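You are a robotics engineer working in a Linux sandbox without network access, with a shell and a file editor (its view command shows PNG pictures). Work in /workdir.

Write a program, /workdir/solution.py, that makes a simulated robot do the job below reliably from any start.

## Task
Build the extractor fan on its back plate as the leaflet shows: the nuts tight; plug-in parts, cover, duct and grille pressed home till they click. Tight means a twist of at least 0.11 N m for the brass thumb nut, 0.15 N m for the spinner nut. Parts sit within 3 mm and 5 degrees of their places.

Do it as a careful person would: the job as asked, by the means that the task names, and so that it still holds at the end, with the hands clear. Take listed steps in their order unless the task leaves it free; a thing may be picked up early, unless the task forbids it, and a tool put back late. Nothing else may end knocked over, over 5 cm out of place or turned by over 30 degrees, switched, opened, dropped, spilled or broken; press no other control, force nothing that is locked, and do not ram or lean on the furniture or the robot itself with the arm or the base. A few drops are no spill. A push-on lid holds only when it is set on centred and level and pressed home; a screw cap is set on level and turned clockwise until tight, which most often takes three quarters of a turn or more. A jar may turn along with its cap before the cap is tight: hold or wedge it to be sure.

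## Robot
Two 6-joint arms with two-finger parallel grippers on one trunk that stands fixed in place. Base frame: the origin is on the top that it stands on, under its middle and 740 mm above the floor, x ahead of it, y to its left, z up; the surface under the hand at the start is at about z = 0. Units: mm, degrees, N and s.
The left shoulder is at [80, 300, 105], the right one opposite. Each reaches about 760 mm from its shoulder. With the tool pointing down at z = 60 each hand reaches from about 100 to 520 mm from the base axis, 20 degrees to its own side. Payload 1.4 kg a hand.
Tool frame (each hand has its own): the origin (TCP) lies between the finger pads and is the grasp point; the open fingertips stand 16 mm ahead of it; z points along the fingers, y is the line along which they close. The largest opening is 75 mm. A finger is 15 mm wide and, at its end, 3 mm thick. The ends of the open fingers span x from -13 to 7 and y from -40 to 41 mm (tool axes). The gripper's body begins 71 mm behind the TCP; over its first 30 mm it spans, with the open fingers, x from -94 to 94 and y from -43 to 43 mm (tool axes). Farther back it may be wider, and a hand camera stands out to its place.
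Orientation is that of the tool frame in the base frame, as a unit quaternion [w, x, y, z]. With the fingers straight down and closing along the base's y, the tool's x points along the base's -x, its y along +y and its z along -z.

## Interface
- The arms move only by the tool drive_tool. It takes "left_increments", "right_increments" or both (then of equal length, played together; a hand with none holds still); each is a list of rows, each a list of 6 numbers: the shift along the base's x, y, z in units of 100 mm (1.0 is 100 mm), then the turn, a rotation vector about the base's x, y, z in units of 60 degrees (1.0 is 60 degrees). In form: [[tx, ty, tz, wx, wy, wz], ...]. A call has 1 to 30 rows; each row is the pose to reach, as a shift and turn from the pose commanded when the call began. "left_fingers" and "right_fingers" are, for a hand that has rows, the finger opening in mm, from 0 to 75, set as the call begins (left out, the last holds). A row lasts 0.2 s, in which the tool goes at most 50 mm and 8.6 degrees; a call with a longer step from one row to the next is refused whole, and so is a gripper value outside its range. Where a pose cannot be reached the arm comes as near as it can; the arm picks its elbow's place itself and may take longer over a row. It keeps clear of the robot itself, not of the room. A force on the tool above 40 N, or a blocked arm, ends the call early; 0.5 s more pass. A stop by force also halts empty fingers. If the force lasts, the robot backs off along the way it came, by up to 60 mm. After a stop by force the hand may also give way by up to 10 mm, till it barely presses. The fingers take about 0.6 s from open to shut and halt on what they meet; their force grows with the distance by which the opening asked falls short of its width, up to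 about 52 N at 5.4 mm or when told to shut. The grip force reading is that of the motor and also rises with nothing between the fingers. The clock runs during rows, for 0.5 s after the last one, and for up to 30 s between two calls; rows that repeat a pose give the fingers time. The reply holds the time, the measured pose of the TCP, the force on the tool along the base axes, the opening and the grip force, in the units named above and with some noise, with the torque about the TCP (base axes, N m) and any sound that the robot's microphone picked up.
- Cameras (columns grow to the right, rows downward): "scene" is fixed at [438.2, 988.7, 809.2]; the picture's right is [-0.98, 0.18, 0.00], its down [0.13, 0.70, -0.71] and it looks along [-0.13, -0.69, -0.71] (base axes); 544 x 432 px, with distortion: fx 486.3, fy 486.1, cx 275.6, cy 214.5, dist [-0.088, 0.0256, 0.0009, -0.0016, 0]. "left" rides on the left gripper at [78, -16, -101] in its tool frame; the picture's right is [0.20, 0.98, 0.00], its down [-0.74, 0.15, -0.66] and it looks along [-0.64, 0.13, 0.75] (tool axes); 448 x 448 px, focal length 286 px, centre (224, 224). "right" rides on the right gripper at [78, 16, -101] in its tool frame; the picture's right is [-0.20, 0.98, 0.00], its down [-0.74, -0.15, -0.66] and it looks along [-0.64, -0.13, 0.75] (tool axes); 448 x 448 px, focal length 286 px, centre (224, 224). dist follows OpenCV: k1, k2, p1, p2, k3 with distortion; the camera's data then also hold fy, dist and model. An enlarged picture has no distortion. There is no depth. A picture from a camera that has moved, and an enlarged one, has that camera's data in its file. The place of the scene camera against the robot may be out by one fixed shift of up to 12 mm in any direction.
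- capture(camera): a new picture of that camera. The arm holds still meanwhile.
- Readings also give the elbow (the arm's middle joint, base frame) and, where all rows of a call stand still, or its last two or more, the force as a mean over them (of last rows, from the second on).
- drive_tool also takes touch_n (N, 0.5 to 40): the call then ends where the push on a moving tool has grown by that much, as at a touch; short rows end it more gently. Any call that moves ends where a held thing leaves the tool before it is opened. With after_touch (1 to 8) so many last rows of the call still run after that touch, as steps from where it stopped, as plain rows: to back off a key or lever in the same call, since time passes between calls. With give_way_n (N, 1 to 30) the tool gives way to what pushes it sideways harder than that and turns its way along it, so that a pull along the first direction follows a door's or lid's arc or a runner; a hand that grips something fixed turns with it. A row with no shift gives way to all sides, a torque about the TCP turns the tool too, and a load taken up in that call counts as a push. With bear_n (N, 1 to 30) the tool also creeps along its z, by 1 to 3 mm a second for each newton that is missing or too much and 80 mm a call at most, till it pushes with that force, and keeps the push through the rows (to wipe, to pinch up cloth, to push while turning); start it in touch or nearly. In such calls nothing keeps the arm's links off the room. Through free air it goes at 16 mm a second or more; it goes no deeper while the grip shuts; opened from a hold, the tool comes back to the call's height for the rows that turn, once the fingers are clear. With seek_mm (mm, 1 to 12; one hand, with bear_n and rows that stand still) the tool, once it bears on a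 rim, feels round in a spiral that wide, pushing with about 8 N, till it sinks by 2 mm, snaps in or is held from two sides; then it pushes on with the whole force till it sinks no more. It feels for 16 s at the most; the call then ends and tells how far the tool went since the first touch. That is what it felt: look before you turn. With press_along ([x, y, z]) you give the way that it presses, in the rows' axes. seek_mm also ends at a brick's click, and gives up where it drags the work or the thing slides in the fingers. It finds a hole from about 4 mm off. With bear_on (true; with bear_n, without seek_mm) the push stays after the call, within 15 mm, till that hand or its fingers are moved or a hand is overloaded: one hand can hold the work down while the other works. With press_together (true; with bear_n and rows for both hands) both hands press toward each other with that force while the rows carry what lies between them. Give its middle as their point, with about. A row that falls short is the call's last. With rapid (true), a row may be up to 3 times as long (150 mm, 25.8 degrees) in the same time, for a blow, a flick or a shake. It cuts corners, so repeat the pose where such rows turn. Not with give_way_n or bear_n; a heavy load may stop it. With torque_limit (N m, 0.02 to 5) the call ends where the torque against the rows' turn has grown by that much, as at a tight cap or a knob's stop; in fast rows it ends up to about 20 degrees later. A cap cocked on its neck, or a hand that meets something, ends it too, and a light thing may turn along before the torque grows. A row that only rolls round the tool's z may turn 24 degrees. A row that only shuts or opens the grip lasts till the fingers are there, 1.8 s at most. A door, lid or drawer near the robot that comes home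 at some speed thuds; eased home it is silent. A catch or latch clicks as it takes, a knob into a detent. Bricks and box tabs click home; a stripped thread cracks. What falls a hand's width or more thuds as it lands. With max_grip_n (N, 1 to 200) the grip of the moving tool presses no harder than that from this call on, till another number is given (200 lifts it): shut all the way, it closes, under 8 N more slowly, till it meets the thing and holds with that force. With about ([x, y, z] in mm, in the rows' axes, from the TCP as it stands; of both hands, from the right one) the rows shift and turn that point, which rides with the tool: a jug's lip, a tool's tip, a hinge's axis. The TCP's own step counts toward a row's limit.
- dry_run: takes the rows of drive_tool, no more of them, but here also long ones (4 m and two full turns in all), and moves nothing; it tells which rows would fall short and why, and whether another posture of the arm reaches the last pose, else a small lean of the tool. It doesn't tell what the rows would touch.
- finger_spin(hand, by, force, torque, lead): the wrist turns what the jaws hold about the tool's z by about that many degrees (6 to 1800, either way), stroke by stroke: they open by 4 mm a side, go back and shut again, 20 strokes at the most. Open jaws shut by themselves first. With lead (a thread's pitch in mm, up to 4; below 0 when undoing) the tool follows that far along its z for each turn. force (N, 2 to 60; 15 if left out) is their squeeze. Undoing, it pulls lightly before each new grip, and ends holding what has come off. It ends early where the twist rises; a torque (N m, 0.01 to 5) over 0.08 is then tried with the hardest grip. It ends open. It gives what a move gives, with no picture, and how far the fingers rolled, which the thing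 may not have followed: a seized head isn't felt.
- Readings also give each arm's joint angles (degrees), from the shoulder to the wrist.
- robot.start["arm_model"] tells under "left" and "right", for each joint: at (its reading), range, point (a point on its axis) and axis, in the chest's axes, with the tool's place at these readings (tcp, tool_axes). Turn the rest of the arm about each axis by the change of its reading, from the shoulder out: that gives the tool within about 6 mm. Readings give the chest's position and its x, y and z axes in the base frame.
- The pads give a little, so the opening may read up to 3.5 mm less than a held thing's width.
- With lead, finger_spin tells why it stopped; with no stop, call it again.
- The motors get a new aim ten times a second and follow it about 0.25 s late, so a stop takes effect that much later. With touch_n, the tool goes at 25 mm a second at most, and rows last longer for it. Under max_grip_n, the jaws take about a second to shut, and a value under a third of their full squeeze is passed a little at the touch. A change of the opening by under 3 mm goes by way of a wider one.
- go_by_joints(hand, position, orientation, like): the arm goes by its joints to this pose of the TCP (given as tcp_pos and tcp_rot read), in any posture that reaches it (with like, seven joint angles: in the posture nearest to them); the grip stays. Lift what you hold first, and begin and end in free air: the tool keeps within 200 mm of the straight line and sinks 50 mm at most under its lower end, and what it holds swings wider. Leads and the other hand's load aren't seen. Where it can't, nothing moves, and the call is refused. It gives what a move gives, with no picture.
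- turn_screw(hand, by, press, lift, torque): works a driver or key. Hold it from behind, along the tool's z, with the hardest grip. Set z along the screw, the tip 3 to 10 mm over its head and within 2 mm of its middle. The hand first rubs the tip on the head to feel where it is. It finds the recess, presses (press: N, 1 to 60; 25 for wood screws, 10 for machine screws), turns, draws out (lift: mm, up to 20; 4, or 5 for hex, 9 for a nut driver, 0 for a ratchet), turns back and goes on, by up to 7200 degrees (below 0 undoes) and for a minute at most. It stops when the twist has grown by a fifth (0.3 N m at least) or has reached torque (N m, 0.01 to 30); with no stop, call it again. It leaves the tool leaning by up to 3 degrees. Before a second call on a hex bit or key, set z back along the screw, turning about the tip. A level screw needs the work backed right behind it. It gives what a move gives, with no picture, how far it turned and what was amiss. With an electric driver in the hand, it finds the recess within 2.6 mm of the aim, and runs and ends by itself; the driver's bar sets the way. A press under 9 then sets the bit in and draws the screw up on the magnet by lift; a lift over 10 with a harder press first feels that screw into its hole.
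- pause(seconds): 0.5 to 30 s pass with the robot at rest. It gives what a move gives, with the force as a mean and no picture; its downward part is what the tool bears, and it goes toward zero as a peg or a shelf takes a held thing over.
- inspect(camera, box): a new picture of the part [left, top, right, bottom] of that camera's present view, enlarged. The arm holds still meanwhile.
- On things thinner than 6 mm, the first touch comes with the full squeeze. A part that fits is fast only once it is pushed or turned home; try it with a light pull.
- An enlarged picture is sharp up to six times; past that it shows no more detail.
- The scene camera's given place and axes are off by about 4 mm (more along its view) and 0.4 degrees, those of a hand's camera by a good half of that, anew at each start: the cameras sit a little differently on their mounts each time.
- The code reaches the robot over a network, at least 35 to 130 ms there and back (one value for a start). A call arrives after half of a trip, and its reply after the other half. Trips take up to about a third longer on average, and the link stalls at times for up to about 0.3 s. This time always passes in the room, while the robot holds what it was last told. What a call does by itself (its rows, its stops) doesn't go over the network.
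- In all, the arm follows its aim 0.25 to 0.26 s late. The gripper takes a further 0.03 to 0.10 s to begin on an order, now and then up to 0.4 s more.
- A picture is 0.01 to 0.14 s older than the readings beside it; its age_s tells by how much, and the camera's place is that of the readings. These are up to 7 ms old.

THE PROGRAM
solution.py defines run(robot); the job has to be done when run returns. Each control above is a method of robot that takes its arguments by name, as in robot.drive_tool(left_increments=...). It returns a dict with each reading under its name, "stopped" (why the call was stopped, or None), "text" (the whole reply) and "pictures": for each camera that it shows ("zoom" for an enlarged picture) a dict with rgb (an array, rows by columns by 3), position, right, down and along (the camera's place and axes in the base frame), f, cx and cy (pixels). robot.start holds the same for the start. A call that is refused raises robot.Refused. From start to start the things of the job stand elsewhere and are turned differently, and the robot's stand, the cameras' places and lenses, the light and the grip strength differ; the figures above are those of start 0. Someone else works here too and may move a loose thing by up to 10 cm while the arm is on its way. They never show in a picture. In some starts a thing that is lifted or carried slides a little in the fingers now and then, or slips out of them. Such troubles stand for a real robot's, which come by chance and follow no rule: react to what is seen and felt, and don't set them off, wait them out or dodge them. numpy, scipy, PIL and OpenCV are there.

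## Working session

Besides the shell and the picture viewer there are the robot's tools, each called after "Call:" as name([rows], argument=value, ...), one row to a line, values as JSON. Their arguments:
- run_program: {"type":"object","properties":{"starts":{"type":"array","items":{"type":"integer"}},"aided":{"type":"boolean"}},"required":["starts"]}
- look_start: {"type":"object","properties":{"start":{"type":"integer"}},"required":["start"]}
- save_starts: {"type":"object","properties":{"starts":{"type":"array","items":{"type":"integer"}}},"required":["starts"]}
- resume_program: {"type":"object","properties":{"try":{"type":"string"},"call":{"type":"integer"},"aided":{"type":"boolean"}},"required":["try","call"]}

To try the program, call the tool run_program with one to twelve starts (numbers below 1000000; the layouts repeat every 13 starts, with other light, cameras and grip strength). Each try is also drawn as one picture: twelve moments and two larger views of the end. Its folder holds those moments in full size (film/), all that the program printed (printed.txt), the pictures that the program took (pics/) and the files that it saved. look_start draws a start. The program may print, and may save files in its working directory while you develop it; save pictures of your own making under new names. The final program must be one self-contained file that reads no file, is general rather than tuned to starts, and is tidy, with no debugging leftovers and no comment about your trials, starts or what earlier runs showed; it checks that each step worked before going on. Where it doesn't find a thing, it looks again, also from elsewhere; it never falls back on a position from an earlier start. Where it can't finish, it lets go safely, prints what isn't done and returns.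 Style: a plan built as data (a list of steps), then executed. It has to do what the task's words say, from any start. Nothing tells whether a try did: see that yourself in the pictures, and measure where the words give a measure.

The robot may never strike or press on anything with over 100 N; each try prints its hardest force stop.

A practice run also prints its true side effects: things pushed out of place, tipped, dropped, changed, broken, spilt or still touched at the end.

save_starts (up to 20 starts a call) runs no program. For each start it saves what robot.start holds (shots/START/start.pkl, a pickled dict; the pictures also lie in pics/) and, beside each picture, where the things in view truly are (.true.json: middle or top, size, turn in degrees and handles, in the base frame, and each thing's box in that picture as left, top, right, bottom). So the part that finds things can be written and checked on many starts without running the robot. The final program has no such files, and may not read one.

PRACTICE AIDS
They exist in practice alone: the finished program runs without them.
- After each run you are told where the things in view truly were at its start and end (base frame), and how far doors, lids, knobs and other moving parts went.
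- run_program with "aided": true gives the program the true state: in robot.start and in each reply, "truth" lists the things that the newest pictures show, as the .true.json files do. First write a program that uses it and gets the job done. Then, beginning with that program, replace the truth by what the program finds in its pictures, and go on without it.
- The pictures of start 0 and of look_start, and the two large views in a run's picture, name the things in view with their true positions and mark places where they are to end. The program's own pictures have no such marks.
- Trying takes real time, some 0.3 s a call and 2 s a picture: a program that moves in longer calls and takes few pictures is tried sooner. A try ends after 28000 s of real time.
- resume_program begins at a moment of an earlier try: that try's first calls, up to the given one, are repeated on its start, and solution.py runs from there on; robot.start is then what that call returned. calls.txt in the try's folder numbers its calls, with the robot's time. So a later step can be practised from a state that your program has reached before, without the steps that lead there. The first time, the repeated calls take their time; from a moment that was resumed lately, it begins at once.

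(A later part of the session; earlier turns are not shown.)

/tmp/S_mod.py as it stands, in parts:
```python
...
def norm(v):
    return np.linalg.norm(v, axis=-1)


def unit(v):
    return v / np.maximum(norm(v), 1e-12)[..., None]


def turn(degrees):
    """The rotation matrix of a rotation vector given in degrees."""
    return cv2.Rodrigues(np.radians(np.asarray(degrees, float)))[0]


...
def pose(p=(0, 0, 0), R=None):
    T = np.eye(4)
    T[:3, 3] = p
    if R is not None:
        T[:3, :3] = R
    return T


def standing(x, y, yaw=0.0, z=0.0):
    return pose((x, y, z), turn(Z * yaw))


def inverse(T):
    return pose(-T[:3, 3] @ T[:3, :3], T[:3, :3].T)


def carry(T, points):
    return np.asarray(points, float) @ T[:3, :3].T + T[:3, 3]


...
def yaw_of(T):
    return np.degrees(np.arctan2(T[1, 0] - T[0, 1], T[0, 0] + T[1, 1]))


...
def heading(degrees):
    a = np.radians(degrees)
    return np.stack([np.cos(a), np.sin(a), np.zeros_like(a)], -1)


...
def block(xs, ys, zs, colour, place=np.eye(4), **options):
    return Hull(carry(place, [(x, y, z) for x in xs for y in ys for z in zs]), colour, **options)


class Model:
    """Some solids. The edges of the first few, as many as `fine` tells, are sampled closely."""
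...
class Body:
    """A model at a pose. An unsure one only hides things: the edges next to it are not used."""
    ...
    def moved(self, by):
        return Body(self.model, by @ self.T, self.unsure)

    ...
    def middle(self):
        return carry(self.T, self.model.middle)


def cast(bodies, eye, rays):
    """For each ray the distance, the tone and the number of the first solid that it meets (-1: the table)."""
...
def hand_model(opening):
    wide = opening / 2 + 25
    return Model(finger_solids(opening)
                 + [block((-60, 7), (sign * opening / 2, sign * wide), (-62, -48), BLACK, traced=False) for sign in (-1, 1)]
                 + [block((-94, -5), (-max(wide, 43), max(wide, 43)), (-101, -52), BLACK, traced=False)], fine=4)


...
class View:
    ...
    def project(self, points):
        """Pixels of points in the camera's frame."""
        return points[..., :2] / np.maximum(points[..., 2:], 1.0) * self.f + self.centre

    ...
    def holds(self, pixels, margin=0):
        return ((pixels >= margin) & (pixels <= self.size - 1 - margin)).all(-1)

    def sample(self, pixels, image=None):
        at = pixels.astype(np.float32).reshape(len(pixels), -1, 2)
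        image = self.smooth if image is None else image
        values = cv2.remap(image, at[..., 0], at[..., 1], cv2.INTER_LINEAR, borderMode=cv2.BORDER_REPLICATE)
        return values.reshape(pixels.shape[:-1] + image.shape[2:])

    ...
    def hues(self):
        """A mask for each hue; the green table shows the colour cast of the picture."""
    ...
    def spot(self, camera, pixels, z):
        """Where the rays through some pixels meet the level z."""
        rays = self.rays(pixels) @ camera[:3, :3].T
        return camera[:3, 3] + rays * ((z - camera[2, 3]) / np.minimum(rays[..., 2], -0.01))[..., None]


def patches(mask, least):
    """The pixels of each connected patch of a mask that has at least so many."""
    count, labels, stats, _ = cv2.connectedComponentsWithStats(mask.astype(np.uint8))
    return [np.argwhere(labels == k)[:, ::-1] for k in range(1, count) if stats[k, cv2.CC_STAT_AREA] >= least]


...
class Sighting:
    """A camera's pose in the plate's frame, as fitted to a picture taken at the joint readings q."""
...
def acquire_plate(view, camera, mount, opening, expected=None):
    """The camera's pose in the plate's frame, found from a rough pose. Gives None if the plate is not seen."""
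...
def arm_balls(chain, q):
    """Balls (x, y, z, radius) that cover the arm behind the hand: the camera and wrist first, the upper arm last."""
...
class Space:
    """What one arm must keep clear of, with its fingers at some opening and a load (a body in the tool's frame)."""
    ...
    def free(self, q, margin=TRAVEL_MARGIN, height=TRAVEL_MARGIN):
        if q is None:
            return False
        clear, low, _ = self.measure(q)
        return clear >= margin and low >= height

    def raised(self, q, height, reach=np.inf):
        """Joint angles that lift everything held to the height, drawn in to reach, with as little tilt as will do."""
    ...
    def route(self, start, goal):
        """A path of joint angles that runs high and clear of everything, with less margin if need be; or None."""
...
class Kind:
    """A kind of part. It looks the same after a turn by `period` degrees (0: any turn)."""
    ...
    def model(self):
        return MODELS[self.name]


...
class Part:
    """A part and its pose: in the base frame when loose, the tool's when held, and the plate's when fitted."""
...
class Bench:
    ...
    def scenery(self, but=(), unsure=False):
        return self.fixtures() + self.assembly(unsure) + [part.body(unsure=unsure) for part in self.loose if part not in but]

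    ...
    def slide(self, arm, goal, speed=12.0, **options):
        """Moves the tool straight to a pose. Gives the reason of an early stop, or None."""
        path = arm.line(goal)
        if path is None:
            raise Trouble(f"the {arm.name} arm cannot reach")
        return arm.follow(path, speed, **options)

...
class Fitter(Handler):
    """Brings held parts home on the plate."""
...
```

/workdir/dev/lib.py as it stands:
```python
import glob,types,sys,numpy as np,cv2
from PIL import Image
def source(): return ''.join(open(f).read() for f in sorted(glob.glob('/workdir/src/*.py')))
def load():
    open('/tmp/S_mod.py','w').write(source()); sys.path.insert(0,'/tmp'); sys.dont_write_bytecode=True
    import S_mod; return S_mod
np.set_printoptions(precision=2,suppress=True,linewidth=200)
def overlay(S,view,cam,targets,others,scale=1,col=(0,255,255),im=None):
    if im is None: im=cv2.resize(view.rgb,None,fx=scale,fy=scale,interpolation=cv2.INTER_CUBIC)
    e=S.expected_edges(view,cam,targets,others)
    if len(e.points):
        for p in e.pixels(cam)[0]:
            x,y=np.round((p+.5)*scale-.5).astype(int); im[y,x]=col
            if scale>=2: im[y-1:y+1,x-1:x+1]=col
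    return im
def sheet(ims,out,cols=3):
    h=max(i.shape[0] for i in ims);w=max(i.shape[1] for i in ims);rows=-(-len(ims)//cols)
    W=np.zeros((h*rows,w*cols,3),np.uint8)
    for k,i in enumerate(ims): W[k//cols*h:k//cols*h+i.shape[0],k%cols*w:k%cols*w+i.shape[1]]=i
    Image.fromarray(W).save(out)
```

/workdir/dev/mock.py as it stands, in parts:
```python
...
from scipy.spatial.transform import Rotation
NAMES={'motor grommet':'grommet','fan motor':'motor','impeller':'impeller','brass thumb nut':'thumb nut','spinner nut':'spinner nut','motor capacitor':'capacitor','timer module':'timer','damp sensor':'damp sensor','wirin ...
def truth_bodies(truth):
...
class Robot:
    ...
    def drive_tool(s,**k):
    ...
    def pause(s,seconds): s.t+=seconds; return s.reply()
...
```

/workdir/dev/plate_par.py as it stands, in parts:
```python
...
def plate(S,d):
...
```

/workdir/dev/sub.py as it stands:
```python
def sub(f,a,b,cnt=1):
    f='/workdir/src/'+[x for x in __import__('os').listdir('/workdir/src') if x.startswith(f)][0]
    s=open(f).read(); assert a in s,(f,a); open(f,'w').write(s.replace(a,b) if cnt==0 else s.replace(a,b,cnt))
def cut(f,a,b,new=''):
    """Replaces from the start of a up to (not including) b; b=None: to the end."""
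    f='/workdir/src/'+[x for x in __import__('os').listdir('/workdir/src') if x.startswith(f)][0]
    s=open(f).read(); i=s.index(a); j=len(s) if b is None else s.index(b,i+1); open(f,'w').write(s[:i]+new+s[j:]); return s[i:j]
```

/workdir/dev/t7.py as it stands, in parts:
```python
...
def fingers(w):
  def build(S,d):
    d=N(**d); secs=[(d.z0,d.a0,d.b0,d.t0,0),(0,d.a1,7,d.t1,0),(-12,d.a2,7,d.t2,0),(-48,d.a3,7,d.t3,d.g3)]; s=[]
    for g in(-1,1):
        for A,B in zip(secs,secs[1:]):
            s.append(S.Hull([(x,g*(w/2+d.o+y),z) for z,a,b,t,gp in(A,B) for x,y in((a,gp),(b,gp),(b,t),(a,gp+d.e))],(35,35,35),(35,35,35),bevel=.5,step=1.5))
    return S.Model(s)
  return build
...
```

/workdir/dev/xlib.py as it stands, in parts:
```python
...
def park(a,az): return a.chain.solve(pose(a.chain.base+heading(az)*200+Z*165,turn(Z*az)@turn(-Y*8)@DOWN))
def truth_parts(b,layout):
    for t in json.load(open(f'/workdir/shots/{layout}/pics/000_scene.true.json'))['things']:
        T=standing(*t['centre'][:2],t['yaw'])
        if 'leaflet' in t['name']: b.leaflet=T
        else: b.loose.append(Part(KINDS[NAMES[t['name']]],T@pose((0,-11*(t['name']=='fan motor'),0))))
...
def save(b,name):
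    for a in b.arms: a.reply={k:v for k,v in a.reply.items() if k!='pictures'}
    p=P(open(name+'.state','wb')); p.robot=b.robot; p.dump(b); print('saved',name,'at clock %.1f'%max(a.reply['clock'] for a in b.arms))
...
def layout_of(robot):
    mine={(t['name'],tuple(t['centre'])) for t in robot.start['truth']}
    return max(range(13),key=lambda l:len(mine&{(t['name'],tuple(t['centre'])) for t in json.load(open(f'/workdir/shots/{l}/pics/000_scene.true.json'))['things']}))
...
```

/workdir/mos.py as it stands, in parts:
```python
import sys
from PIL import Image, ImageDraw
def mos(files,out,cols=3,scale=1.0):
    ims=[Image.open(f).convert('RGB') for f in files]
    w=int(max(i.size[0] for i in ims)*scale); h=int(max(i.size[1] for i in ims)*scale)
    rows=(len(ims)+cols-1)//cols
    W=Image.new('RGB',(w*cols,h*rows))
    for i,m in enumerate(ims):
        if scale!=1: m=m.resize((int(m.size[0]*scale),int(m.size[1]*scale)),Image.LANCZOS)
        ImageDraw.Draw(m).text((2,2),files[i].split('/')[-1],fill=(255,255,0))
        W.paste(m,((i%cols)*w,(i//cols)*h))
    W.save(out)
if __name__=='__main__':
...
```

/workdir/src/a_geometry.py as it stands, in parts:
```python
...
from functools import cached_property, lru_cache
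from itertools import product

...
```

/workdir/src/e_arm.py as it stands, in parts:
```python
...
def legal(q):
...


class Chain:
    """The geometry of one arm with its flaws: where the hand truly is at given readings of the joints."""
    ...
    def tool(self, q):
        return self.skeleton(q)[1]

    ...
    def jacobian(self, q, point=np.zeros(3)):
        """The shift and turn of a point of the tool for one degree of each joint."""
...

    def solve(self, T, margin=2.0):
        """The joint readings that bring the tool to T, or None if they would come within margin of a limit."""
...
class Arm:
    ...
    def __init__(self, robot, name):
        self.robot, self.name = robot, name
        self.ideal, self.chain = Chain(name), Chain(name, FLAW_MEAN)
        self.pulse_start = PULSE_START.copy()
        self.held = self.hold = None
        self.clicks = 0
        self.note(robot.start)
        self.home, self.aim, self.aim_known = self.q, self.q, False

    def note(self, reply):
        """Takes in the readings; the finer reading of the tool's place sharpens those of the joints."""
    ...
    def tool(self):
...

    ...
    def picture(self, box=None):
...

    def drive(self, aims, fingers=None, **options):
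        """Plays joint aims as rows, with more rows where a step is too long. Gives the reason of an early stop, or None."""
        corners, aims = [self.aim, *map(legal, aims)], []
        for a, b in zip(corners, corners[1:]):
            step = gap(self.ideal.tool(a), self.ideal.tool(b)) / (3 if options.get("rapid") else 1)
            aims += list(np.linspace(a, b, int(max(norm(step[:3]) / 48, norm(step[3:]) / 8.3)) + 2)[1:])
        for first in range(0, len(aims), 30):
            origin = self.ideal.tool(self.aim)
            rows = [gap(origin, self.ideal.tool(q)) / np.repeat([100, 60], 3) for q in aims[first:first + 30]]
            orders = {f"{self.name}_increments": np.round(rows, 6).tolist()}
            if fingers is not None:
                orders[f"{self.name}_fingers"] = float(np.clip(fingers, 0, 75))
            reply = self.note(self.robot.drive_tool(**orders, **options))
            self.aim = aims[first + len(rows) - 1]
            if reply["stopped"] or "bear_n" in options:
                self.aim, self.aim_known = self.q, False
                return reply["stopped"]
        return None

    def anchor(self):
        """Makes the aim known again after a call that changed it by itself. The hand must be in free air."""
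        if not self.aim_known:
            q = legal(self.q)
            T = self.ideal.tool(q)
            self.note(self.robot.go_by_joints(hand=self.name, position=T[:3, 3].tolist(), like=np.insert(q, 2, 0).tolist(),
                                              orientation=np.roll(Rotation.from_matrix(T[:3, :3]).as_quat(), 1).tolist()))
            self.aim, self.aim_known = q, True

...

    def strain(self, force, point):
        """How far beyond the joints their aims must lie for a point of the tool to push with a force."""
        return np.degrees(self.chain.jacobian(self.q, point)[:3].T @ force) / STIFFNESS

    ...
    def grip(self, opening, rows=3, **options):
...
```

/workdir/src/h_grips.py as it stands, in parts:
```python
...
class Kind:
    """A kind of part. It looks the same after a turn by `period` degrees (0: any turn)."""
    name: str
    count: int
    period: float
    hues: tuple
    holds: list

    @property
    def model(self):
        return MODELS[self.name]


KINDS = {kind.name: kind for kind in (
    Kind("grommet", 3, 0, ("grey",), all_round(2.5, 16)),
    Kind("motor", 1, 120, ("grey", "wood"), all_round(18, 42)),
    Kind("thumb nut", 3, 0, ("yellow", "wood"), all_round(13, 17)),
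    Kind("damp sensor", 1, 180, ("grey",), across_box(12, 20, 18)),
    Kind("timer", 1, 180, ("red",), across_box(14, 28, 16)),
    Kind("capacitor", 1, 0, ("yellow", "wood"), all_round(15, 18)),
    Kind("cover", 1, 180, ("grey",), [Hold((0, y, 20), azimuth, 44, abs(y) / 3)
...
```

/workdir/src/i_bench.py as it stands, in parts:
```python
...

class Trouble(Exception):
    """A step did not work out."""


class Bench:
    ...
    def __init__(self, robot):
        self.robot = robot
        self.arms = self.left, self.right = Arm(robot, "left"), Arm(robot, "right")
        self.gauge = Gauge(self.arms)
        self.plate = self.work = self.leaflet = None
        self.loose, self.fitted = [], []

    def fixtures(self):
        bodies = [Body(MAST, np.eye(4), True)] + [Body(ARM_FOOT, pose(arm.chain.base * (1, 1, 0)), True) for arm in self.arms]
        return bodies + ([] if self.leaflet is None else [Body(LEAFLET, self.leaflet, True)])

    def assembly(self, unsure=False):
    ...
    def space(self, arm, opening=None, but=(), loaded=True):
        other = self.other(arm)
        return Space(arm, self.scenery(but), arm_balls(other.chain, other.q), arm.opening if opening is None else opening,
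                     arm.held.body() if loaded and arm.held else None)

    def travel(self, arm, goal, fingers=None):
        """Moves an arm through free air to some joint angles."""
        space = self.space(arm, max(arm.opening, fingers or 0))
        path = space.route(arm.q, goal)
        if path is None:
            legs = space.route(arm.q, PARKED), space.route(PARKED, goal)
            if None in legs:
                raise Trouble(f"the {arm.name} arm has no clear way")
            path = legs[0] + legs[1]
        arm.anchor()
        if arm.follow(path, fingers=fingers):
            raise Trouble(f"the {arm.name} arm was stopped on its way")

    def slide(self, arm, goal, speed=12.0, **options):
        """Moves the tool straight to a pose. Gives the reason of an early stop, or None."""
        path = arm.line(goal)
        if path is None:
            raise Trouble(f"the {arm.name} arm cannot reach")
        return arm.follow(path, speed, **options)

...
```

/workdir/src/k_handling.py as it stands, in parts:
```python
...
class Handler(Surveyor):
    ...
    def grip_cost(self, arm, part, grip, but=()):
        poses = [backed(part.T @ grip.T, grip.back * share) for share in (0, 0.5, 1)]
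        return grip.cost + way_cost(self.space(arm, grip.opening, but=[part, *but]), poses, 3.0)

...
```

```bash
cd /workdir/runs; grep -v saved 031_start6/printed.txt | head -16 | cut -c1-200;  head -8 031_start0/printed.txt; cd ..; python mos.py /tmp/a.png 2 0.5 runs/031_start0/d001.png runs/031_start0/d003.png runs/031_start9/d007.png runs/031_start9/d010.png runs/031_start4/d008.png runs/031_start4/d011.png runs/031_start6/d020.png runs/031_start4/d002.png
```

```text
layout 6 plate [377.93 222.53] -89.81251662547989 9
  1 held damp sensor w 17.2 m 1.00 51 moved [ 0.5  0.3 -0.2  0.1  0.  -0.3]
damp sensor clock 135.3 tilt 0
  2  140s m [0.94] rel [-1.5  1.5 17.4] lean [-0.  -0.3] yaw 0.2 F 0.2
  3  143s m [0.94] rel [-0.8  1.2 10.8] lean [ 0.1 -0.1] yaw 0.1 F -0.7
  4  148s m [0.91] rel [ 0.1 -2.9 10.4] lean [0.5 0.3] yaw 0.1 F -0.3
  5  153s m [0.92] rel [-1.3 -2.   5.9] lean [-0.3  0.1] yaw -0.2 F 2.0
  seek 19s None ['the left tool went since the first touch: [0.1, 0.5, -0.5]'] [-4.2, 3.0, 10.6]
  6  172s m [0.93] rel [-0.5 -3.5  5.4] lean [-1.   2.8] yaw -0.4 F 10.6 the left tool went since the first touch: [0.1, 0.5, -0.5]
[([338.0, 124.0, 31.0], 90.0, 63)]
  7 held timer w 15.1 m 0.96 53 moved [-1.7  0.4 -0.5  0.2 -0.  -0.2]
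timer clock 198.1 tilt 0
  8  202s m [0.89] rel [-0.7 -1.  17.9] lean [-0.   0.3] yaw -0.0 F -0.3
  9  205s m [0.91] rel [-0.9 -1.3 11.4] lean [-0.   0.3] yaw -0.0 F 1.0
 10  209s m [0.89] rel [-0.7  1.   9.7] lean [-0.7 -0.9] yaw -0.3 F 0.0
 11  226s m [0.89] rel [-2.9  0.7  5.7] lean [ 0.2 -0.5] yaw -0.1 F 3.3
layout 0 plate [424.03 170.62] -135.07182787064667 9
  1 held duct w 3.2 m 0.97 63 moved [ 1.1 -0.3 -0.6  0.2 -0.1 -0.1]
duct clock 135.5 tilt -31
saved held13 at clock 135.5
  2  139s m [0.9] rel [ 0.3 -5.2 90. ] lean [0.9 1.8] yaw -0.3 F 3.6
  3  144s m [0.94] rel [-4.2 -8.1  7.5] lean [0.6 1.4] yaw -0.1 F 1.7
  4  158s m [0.93] rel [-4.  -7.9  7.4] lean [0.7 1.2] yaw -0.1 F 2.1
  5  174s m [0.94] rel [-3.5 -8.   7.1] lean [0.7 1.1] yaw -0.2 F 3.0
```

View /tmp/a.png

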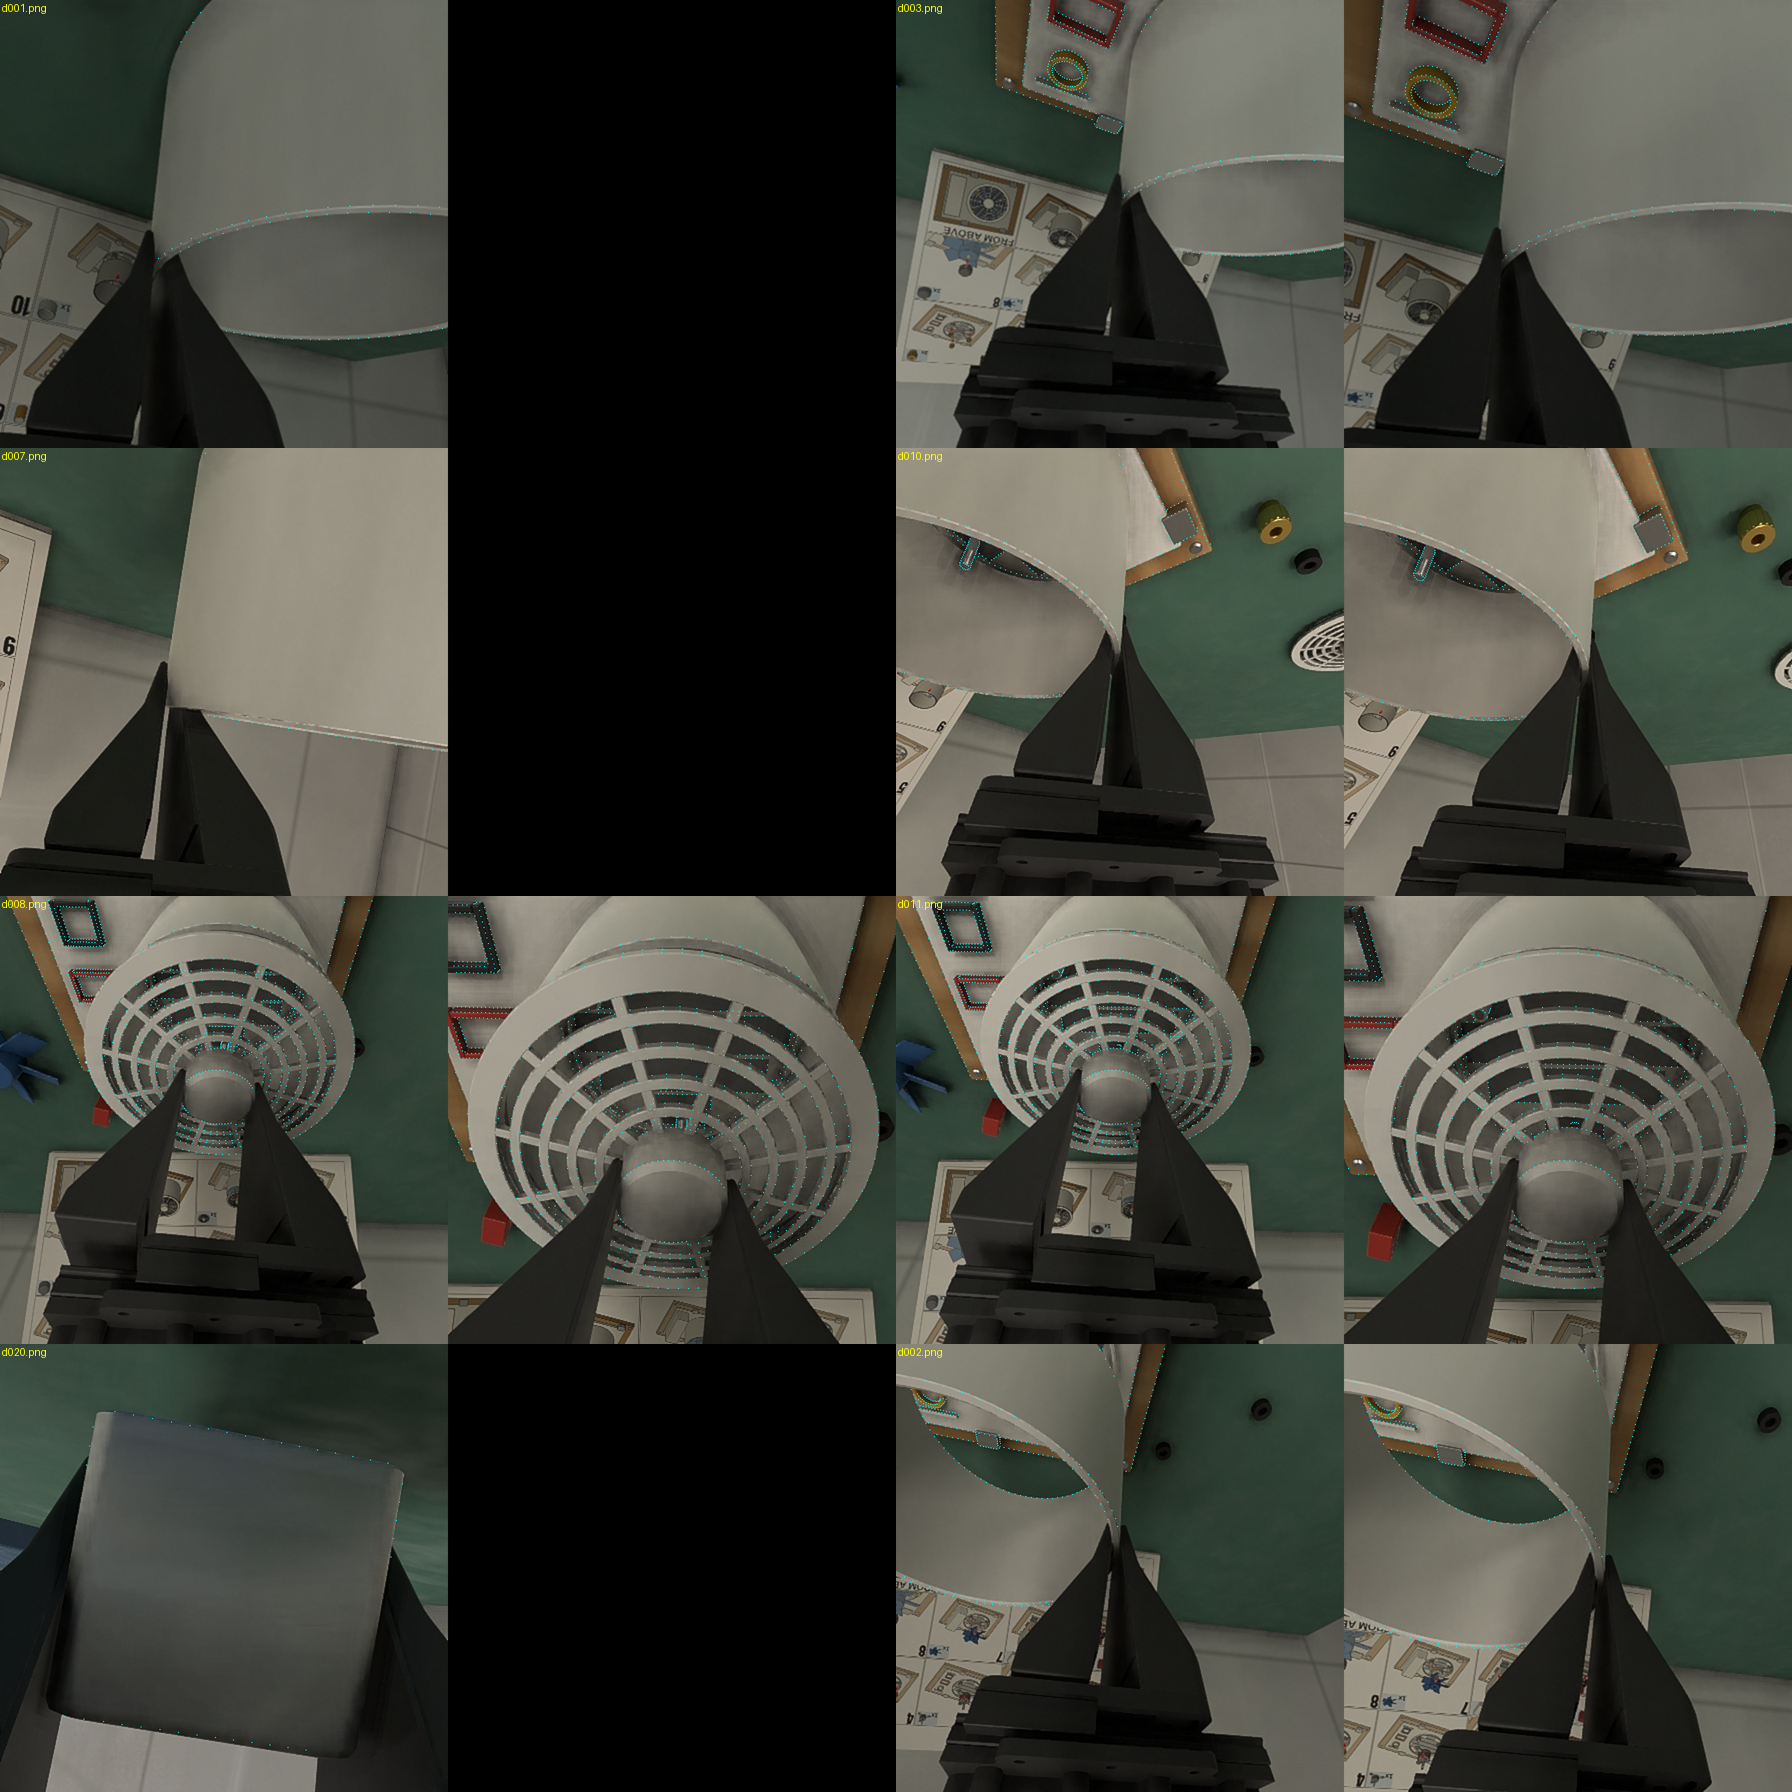

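```bash
cd /workdir/dev; python - <<'E'
from sub import *
# weight compensation
sub('e_','''        self.home, self.aim, self.aim_known = self.q, self.q, False
''','''        self.home = self.aim = self.sent = self.q
        self.aim_known = False
''')
cut('e_','    def drive(self','    def anchor','''    def sag(self, q):
        """How far the weight of the held part bends the joints."""
        return self.strain(self.held.kind.weight * Z, self.held.body().middle, q) if self.held else 0

    def drive(self, aims, fingers=None, **options):
        """Plays joint aims as rows, with more rows where a step is too long. Gives the reason of an early stop, or None."""
        corners, orders = [self.sent] + [legal(q + self.sag(q)) for q in aims], []
        for a, b in zip(corners, corners[1:]):
            step = gap(self.ideal.tool(a), self.ideal.tool(b)) / (3 if options.get("rapid") else 1)
            orders += list(np.linspace(a, b, int(max(norm(step[:3]) / 48, norm(step[3:]) / 8.3)) + 2)[1:])
        if fingers is not None:
            options[f"{self.name}_fingers"] = float(np.clip(fingers, 0, 75))
        for first in range(0, len(orders), 30):
            origin = self.ideal.tool(self.sent)
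            rows = [gap(origin, self.ideal.tool(q)) / np.repeat([100, 60], 3) for q in orders[first:first + 30]]
            reply = self.note(self.robot.drive_tool(**{f"{self.name}_increments": np.round(rows, 6).tolist()}, **options))
            if reply["stopped"]:
                self.aim, self.sent, self.aim_known = self.q, self.q, False
                return reply["stopped"]
            self.sent = orders[first + len(rows) - 1]
        self.aim = aims[-1]
        return None

''')
sub('e_','self.aim, self.aim_known = q, True','self.aim, self.sent, self.aim_known = q, q, True')
sub('e_','def strain(self, force, point):','def strain(self, force, point, q=None):')
sub('e_','self.chain.jacobian(self.q, point)[:3].T @ force','self.chain.jacobian(self.q if q is None else q, point)[:3].T @ force')
sub('h_','''"""A kind of part. It looks the same after a turn by `period` degrees (0: any turn)."""
    name: str
    count: int
''','''"""A kind of part, with its weight in N. It looks the same after a turn by `period` degrees (0: any turn)."""
    name: str
    count: int
    weight: float
''')
for n,c,w in (("grommet",3,0.0),("motor",1,1.5),("thumb nut",3,0.2),("damp sensor",1,0.1),("timer",1,0.1),("capacitor",1,0.1),("cover",1,0.5),("impeller",1,0.4),("spinner nut",1,0.1),("duct",1,1.2),("grille",1,0.5)):
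    sub('h_',f'Kind("{n}", {c}, ',f'Kind("{n}", {c}, {w}, ')
sub('k_','self.space(arm, grip.opening, but=[part, *but]), poses','self.space(arm, grip.opening, [part, *but], loaded=False), poses')
sub('i_','''        return bodies + ([] if self.leaflet is None else [Body(LEAFLET, self.leaflet, True)])
''','''        return bodies + ([] if self.leaflet is None else [Body(LEAFLET, self.leaflet, True)])
''')
sub('i_','''        self.loose, self.fitted = [], []
''','''        self.loose, self.fitted = [], []
        self.unknown = [FAR_SIDE, LOW_AIR]
''')
sub('i_','return Space(arm, self.scenery(but), arm_balls(other.chain, other.q), arm.opening if opening is None else opening,\n                     arm.held.body() if loaded and arm.held else None)',
 'return Space(arm, self.scenery(but) + self.unknown, arm_balls(other.chain, other.q),\n                     arm.opening if opening is None else opening, arm.held.body() if loaded and arm.held else None)')
sub('i_','class Trouble(Exception):','''# Where the leaflet, and where any part, may stand as long as it has not been found.
FAR_SIDE = Body(Model([block((365, 1000), (-800, 800), (0, 300), GREY, step=99)]), np.eye(4))
LOW_AIR = Body(Model([block((-300, 1000), (-800, 800), (0, 95), GREY, step=99)]), np.eye(4))


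class Trouble(Exception):''')
E
cat > ../src/j_survey.py <<'E'


# ---------------------------------------------------------------------------------------------- finding things

CELLS = np.array([(x, y, 10.0) for x in range(-30, 781, 30) for y in range(-480, 721, 30)])


@dataclass(eq=False)
class Look:
    """A wide picture of the table, with the posture of the robot as it was taken."""
    arm: Arm
    q: np.ndarray
    opening: float
    balls: np.ndarray
    view: View

    @property
    def camera(self):
        return self.arm.chain.camera(self.q)

    @property
    def hand(self):
        return Body(hand_model(round(self.opening)), self.arm.chain.tool(self.q), unsure=True)

    def hidden(self, bodies, rays):
        """For rays from the camera, whether the robot or one of the bodies is in the way."""
        eye = self.camera[:3, 3]
        to_balls = self.balls[:, :3] - eye
        along = rays @ to_balls.T
        return ((cast([self.hand] + bodies, eye, rays)[2] >= 0)
                | ((along > 0) & (norm(to_balls) ** 2 - along ** 2 < (self.balls[:, 3] + 8) ** 2)).any(1))

    def unexplained(self, bodies):
        """A mask of the pixels that show neither the robot nor one of the bodies."""
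        grid = np.mgrid[1.5:WIDE_SIZE:4, 1.5:WIDE_SIZE:4].T
        hidden = self.hidden(bodies, self.view.rays(grid.reshape(-1, 2)) @ self.camera[:3, :3].T).reshape(grid.shape[:2])
        return cv2.dilate(np.kron(hidden, np.ones((4, 4))), np.ones((7, 7))) == 0

    def evidence(self, hues, unexplained):
        """A picture that is 1 where one of some hues shows, -1 where the bare table shows, and 0 elsewhere."""
        masks = self.view.hues
        return (sum(masks[hue] for hue in hues) - masks["table"].astype(int)).astype(np.float32) * unexplained

    def overlap(self, body, evidence, reach):
        """Slides a body's shape over the evidence by up to reach pixels. Gives the best agreement, and the body there."""
        view, camera = self.view, self.camera
        local = carry(inverse(camera) @ body.T, body.model.corners)
        pixels = view.project(local).clip(-40, WIDE_SIZE + 40)
        step = max(1.0, np.ptp(pixels, axis=0).max() / 40)
        pad, size = int(reach / step), (np.ptp(pixels, axis=0) / step).astype(int) + 10
        grid = pixels.min(0) + step * (np.mgrid[-pad:size[0] + pad, -pad:size[1] + pad].T - 4)
        own = grid[pad:pad + size[1], pad:pad + size[0]]
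        inside = cast([body], camera[:3, 3], view.rays(own.reshape(-1, 2)) @ camera[:3, :3].T)[2].reshape(size[::-1]) >= 0
        if local[:, 2].min() < 20 or not inside.any():
            return 0.0, body
        near, far = (cv2.dilate(inside.astype(np.float32), np.ones((n, n))) for n in (3, 7))
        shape = inside / inside.sum() - (far - near) / max((far - near).sum(), 1)
        scores = cv2.matchTemplate((view.sample(grid, evidence) * view.holds(grid)).astype(np.float32),
                                   shape.astype(np.float32), cv2.TM_CCORR)
        _, score, _, best = cv2.minMaxLoc(scores)
        at = view.project(carry(inverse(camera), body.middle)) + step * (np.array(best) - pad)
        return score / 2, body.moved(pose(view.spot(camera, at, body.middle[2]) - body.middle))

    def trial(self, kind, rest, seed, evidence, reach, others):
        """The part that best explains the evidence around a pixel, lying in some way."""
        at = self.view.spot(self.camera, seed, carry(rest, kind.model.middle)[2])
        period = kind.period if rest[2, 2] > 0.5 else 360
        yaws = np.linspace(0, period, max(6, int(period * kind.model.reach / 700)) if period else 1, endpoint=False)
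        bodies = [Body(kind.model, standing(*at[:2], yaw) @ rest) for yaw in yaws]
        score, body = max((self.overlap(body, evidence, reach) for body in bodies), key=lambda option: option[0])
        if score < 0.3:
            return None
        body = self.overlap(body, evidence, 6)[1]
        result = fit([self.view], self.camera, [body], [self.hand] + others, pose(body.middle), [6, 6, 1, 0.2, 0.2, 12], [5, 3, 2, 1])
        T = result.move @ body.T @ inverse(rest)
        score = self.overlap(body.moved(result.move), evidence, 0)[0]
        return Part(kind, standing(*T[:2, 3], yaw_of(T)) @ rest, score * result.match)

    def parts(self, kinds, others):
        """Parts of some kinds that may be in this picture besides the other bodies."""
        unexplained, camera = self.unexplained(others), self.camera
        for kind in kinds:
            evidence = self.evidence(kind.hues, unexplained)
            for patch in patches(cv2.morphologyEx((evidence > 0).astype(np.uint8), cv2.MORPH_OPEN, np.ones((2, 2))), 25):
                spots = self.view.spot(camera, patch, kind.model.middle[2])
                near = (norm(spots - camera[:3, 3]) < 620) & (abs(spots - CELLS.mean(0)) < np.ptp(CELLS, axis=0) / 2 + 40).all(1)
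                if near.sum() < 25:
                    continue
                width = self.view.f * kind.bulk / np.median(carry(inverse(camera), spots[near])[:, 2])
                if not 0.3 < near.sum() / width ** 2 < (5 if kind.bulk < 40 else 20):
                    continue
                reach = max(width / 2, 10)
                tiles = np.unique((patch[near] - patch[near].min(0)) // int(3.5 * reach), axis=0, return_inverse=True)[1].ravel()
                for tile in np.flatnonzero(np.bincount(tiles) > 0.25 * width ** 2):
                    part = self.trial(kind, np.eye(4), patch[near][tiles == tile].mean(0), evidence, reach, others)
                    if part:
                        yield part

    def leaflets(self, others):
        """Poses of the leaflet that the straight borders of the bare table suggest, each with its merit."""
        view, camera = self.view, self.camera
        unexplained = self.unexplained(others)
        evidence = self.evidence([hue for hue in HUES if hue != "table"], unexplained)
        table = cv2.morphologyEx(view.hues["table"].astype(np.uint8), cv2.MORPH_OPEN, np.ones((5, 5)))
        for contour in cv2.findContours(table, cv2.RETR_LIST, cv2.CHAIN_APPROX_NONE)[0]:
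            corners = cv2.approxPolyDP(contour, 2.5, True)[:, 0]
            for ends in zip(corners, np.roll(corners, -1, 0)):
                a, b = sorted(view.spot(camera, np.array(ends), 0), key=lambda p: -np.arctan2(*(p - camera[:3, 3])[1::-1]))
                if norm(ends[0] - ends[1]) < 35 or not 50 < norm(b - a) < 470 or not view.holds(np.mean(ends, 0), 5):
                    continue
                for corner, x in ((a, -210), (b, 210)):
                    T = standing(*corner[:2], np.degrees(np.arctan2(*(b - a)[1::-1]))) @ standing(-x, 96.5)
                    if 450 < T[0, 3] < 900 and self.overlap(Body(LEAFLET, T), evidence, 0)[0] > 0.2:
                        yield T


def gaze(chain, target, yaw, pitch, lean, distance):
    """Joint angles at which the camera sees a target from a distance, in the part of its picture above the fingers."""
    out = target - chain.base
    R = turn(Z * np.degrees(np.arctan2(out[1], out[0]))) @ turn(-Y * pitch) @ turn(X * lean) @ turn(Z * yaw) @ DOWN
    return chain.solve(pose(target - R @ carry(chain.mount, distance * unit(np.array([0, -0.45, 1.0]))), R), 4.0)


@lru_cache(None)
def lookouts(name):
    """Postures from which an arm can look over the table, and how well each one shows each cell."""
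    chain, postures, shown = Chain(name, FLAW_MEAN), [], []
    for azimuth, r, z, tilt, yaw in product(range(-75, 91, 15), (200, 270, 350, 430), (160, 240), (0, 15, 30, 45), (-100, -50, 0, 50, 100)):
        azimuth *= -chain.side
        q = chain.solve(pose(chain.base + r * heading(azimuth) + z * Z, turn(Z * azimuth) @ turn(-Y * tilt) @ turn(Z * yaw) @ DOWN), 5.0)
        if q is not None:
            postures.append(q)
            shown.append(clearness(chain.camera(q)))
    return np.array(postures), np.array(shown)


def clearness(camera):
    """How well a hand's camera shows each cell of the table: near, from above, and clear of the fingers."""
    local = carry(inverse(camera), CELLS)
    u, v = (local[:, :2] / np.maximum(local[:, 2:], 1)).T
    steep = (camera[2, 3] - CELLS[:, 2]) / norm(local)
    return ((abs(u) < 0.7) & (v > -0.7) & (v < 0.75 * abs(u) - 0.1) & (v < 0.35)) * np.clip(
        np.minimum((620 - norm(local)) / 200, (steep - 0.35) / 0.25), 0, 1)


class Surveyor(Bench):
    """Finds the things on the table, and the flaws of the arms."""

    def __init__(self, robot):
        super().__init__(robot)
        self.looks = []

    def look(self, arm):
        other = self.other(arm)
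        balls = np.vstack([arm_balls(other.chain, other.q), arm_balls(arm.chain, arm.q)[10:]])
        self.looks.append(Look(arm, arm.q, arm.opening, balls, arm.picture()))
        return self.looks[-1]

    def unseen(self, interest, look):
        """What is left of the interest in each cell after a look."""
        hidden = look.hidden(self.scenery(), unit(CELLS - look.camera[:3, 3]))
        return interest * (1 - 0.85 * clearness(look.camera) * np.where(hidden, 0.35, 1))

    def look_around(self, interest, arms):
        """Looks from the free posture that shows most of the cells of interest and has not been used lately."""
        options = []
        for arm in arms:
            postures, shown = lookouts(arm.name)
            gain = shown @ interest / (1 + abs(postures - arm.q).max(1) / 250)
            for look in self.looks[-12:]:
                gain *= (look.arm is not arm) | (abs(postures - look.q).max(1) > 20)
            space = self.space(arm)
            options += islice(((gain[k], arm, postures[k]) for k in np.argsort(-gain) if space.free(postures[k], 30, 100)), 3)
        for _, arm, q in sorted(options, key=lambda option: -option[0]):
            if self.way(arm, q):
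                self.travel(arm, q)
                return self.look(arm)
        raise Trouble("there is no place to look from")

    def sight_plate(self, look):
        """Adds a picture to those that gauge its arm, if it shows the plate."""
        found = acquire_plate(look.view, look.camera, look.arm.chain.mount, look.opening, self.gauge.plate)
        if found:
            self.gauge.sightings.append(Sighting(look.arm, look.q, found[0], found[1].spread, found[1].match))
            self.gauge.solve()
            self.plate = self.gauge.plate

    def calibrate(self, arm, wanted):
        """Looks at the plate from postures that differ as much as they can."""
        space, target = self.space(arm), carry(self.plate, (25, 0, DECK))
        options = [gaze(arm.chain, target, *how) for how in product((0, -35, 35, -70, 70, -100, 100), (0, 15, 30, 45), (0, -20, 20), (220, 280, 340))]
        options = [q for q in options if space.free(q, 30, 60) and unit(arm.chain.camera(q)[:3, 3] - target)[2] > 0.55]
        for _ in range(wanted + 5):
            taken = [s.q for s in self.gauge.sightings if s.arm is arm]
            if len(taken) >= wanted or not options:
                break
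            novelty = [min(norm((q - old) * (1, 1, 1, 1, 1.5, 0.5)) for old in taken or [arm.q]) for q in options]
            q = options.pop(np.argmax(novelty))
            if self.way(arm, q):
                self.travel(arm, q)
                self.sight_plate(self.look(arm))
E
python - <<'E'
from sub import *
sub('a_','from itertools import product','from itertools import islice, product')
cut('i_','    def travel(self','    def slide(','''    def way(self, arm, goal, fingers=0):
        """A clear path to some joint angles, by way of the parked posture if need be; or None."""
        space = self.space(arm, max(arm.opening, fingers))
        path = space.route(arm.q, goal)
        if path is None:
            legs = space.route(arm.q, PARKED), space.route(PARKED, goal)
            path = None if None in legs else legs[0] + legs[1]
        return path

    def travel(self, arm, goal, fingers=None):
        """Moves an arm through free air to some joint angles."""
        path = None if goal is None else self.way(arm, goal, fingers or 0)
        if path is None:
            raise Trouble(f"the {arm.name} arm has no clear way")
        arm.anchor()
        if arm.follow(path, fingers=fingers):
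            raise Trouble(f"the {arm.name} arm was stopped on its way")

''')
sub('h_','''        return MODELS[self.name]
''','''        return MODELS[self.name]

    @cached_property
    def bulk(self):
        """The side of a square that is about as large as the part looks."""
        grid = np.mgrid[-120:120:1.0, -120:120:1.0].reshape(2, -1).T
        eye = 3000 * unit(np.array([1.0, 0.5, 1.6]))
        rays = unit(grid @ np.linalg.svd(eye[None])[2][1:] - eye)
        return np.sqrt((cast([Body(self.model, np.eye(4))], eye, rays)[2] >= 0).sum())
''')
s=open('xlib.py').read()
s+='''
_follow=Arm.follow
def follow(a,path,*p,**k):
    q0=a.q; r=_follow(a,path,*p,**k)
    if not r: open('lags.txt','a').write(json.dumps([a.name,a.held and a.held.kind.name,a.q.tolist(),(a.q-path[-1]).tolist(),np.sign(path[-1]-([q0]+list(path))[-2]).tolist(),(a.strain(Z,a.held.body().middle) if a.held else np.zeros(6)).tolist(),a.held and a.held.kind.weight])+'\\n')
    return r
Arm.follow=follow
'''
open('xlib.py','w').write(s)
E
cat > /workdir/solution.py <<'E'
import sys; sys.path.insert(0,'/workdir/dev')
from xlib import *
def run(robot):
    b=Fitter(robot); l=layout_of(robot)
    for a in b.arms:
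        a.anchor(); a.follow([b.space(a).raised(a.q,140,300),PARKED],fingers=10)
    reach=np.min([norm(CELLS-a.chain.base) for a in b.arms],0)
    interest=np.clip((760-reach)/100,0,1)*np.where(CELLS[:,0]>400,1.0,0.5)
    for k in range(6):
        look=b.look_around(interest,b.arms); b.sight_plate(look); interest=b.unseen(interest,look)
    save(b,'first'); n1=len(b.gauge.sightings)
    truth_parts(b,l); parts=b.loose; b.loose=[]
    if b.leaflet is None: b.leaflet=standing(707,185,-91)
    b.unknown=[LOW_AIR]
    for a,n in zip(b.arms,(6,4)): b.park(b.other(a)); b.calibrate(a,n)
    b.park(b.right)
    for look in b.looks[6:]: interest=b.unseen(interest,look)
    for k in range(7):
        look=b.look_around(interest,b.arms); interest=b.unseen(interest,look)
    b.truth=robot.pause(seconds=.5)['truth']; b.layout=l
    for k in b.looks: k.view.__dict__.pop('hues',None)
    save(b,'all'); print(n1,len(b.gauge.sightings),''.join(k.arm.name[0] for k in b.looks))
E
sed -i 's/s.start\[.truth.\]=s.truth/s.start["truth"]=s.truth/; s/r=dict(stopped=None,clock=s.t,text=..)/r=dict(stopped=None,clock=s.t,text="",truth=s.truth)/' mock.py; python mock.py 4 | cut -c1-200
```

```text
saved first at clock 32.6
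saved all at clock 142.6
3 10 lrllrllllrrrrrlllrlr
mock done: sim 143.1000000000003 calls 39 real 30.72663378715515 [array([-0.16, -0.05,  0.7 ,  1.19, -0.98, -0.01,  0.39,  1.04,  1.24,  4.79,  2.12,  4.73,  0.57,  0.25, -1.42,  2.7 , -2.3 ,  1.32, -
```

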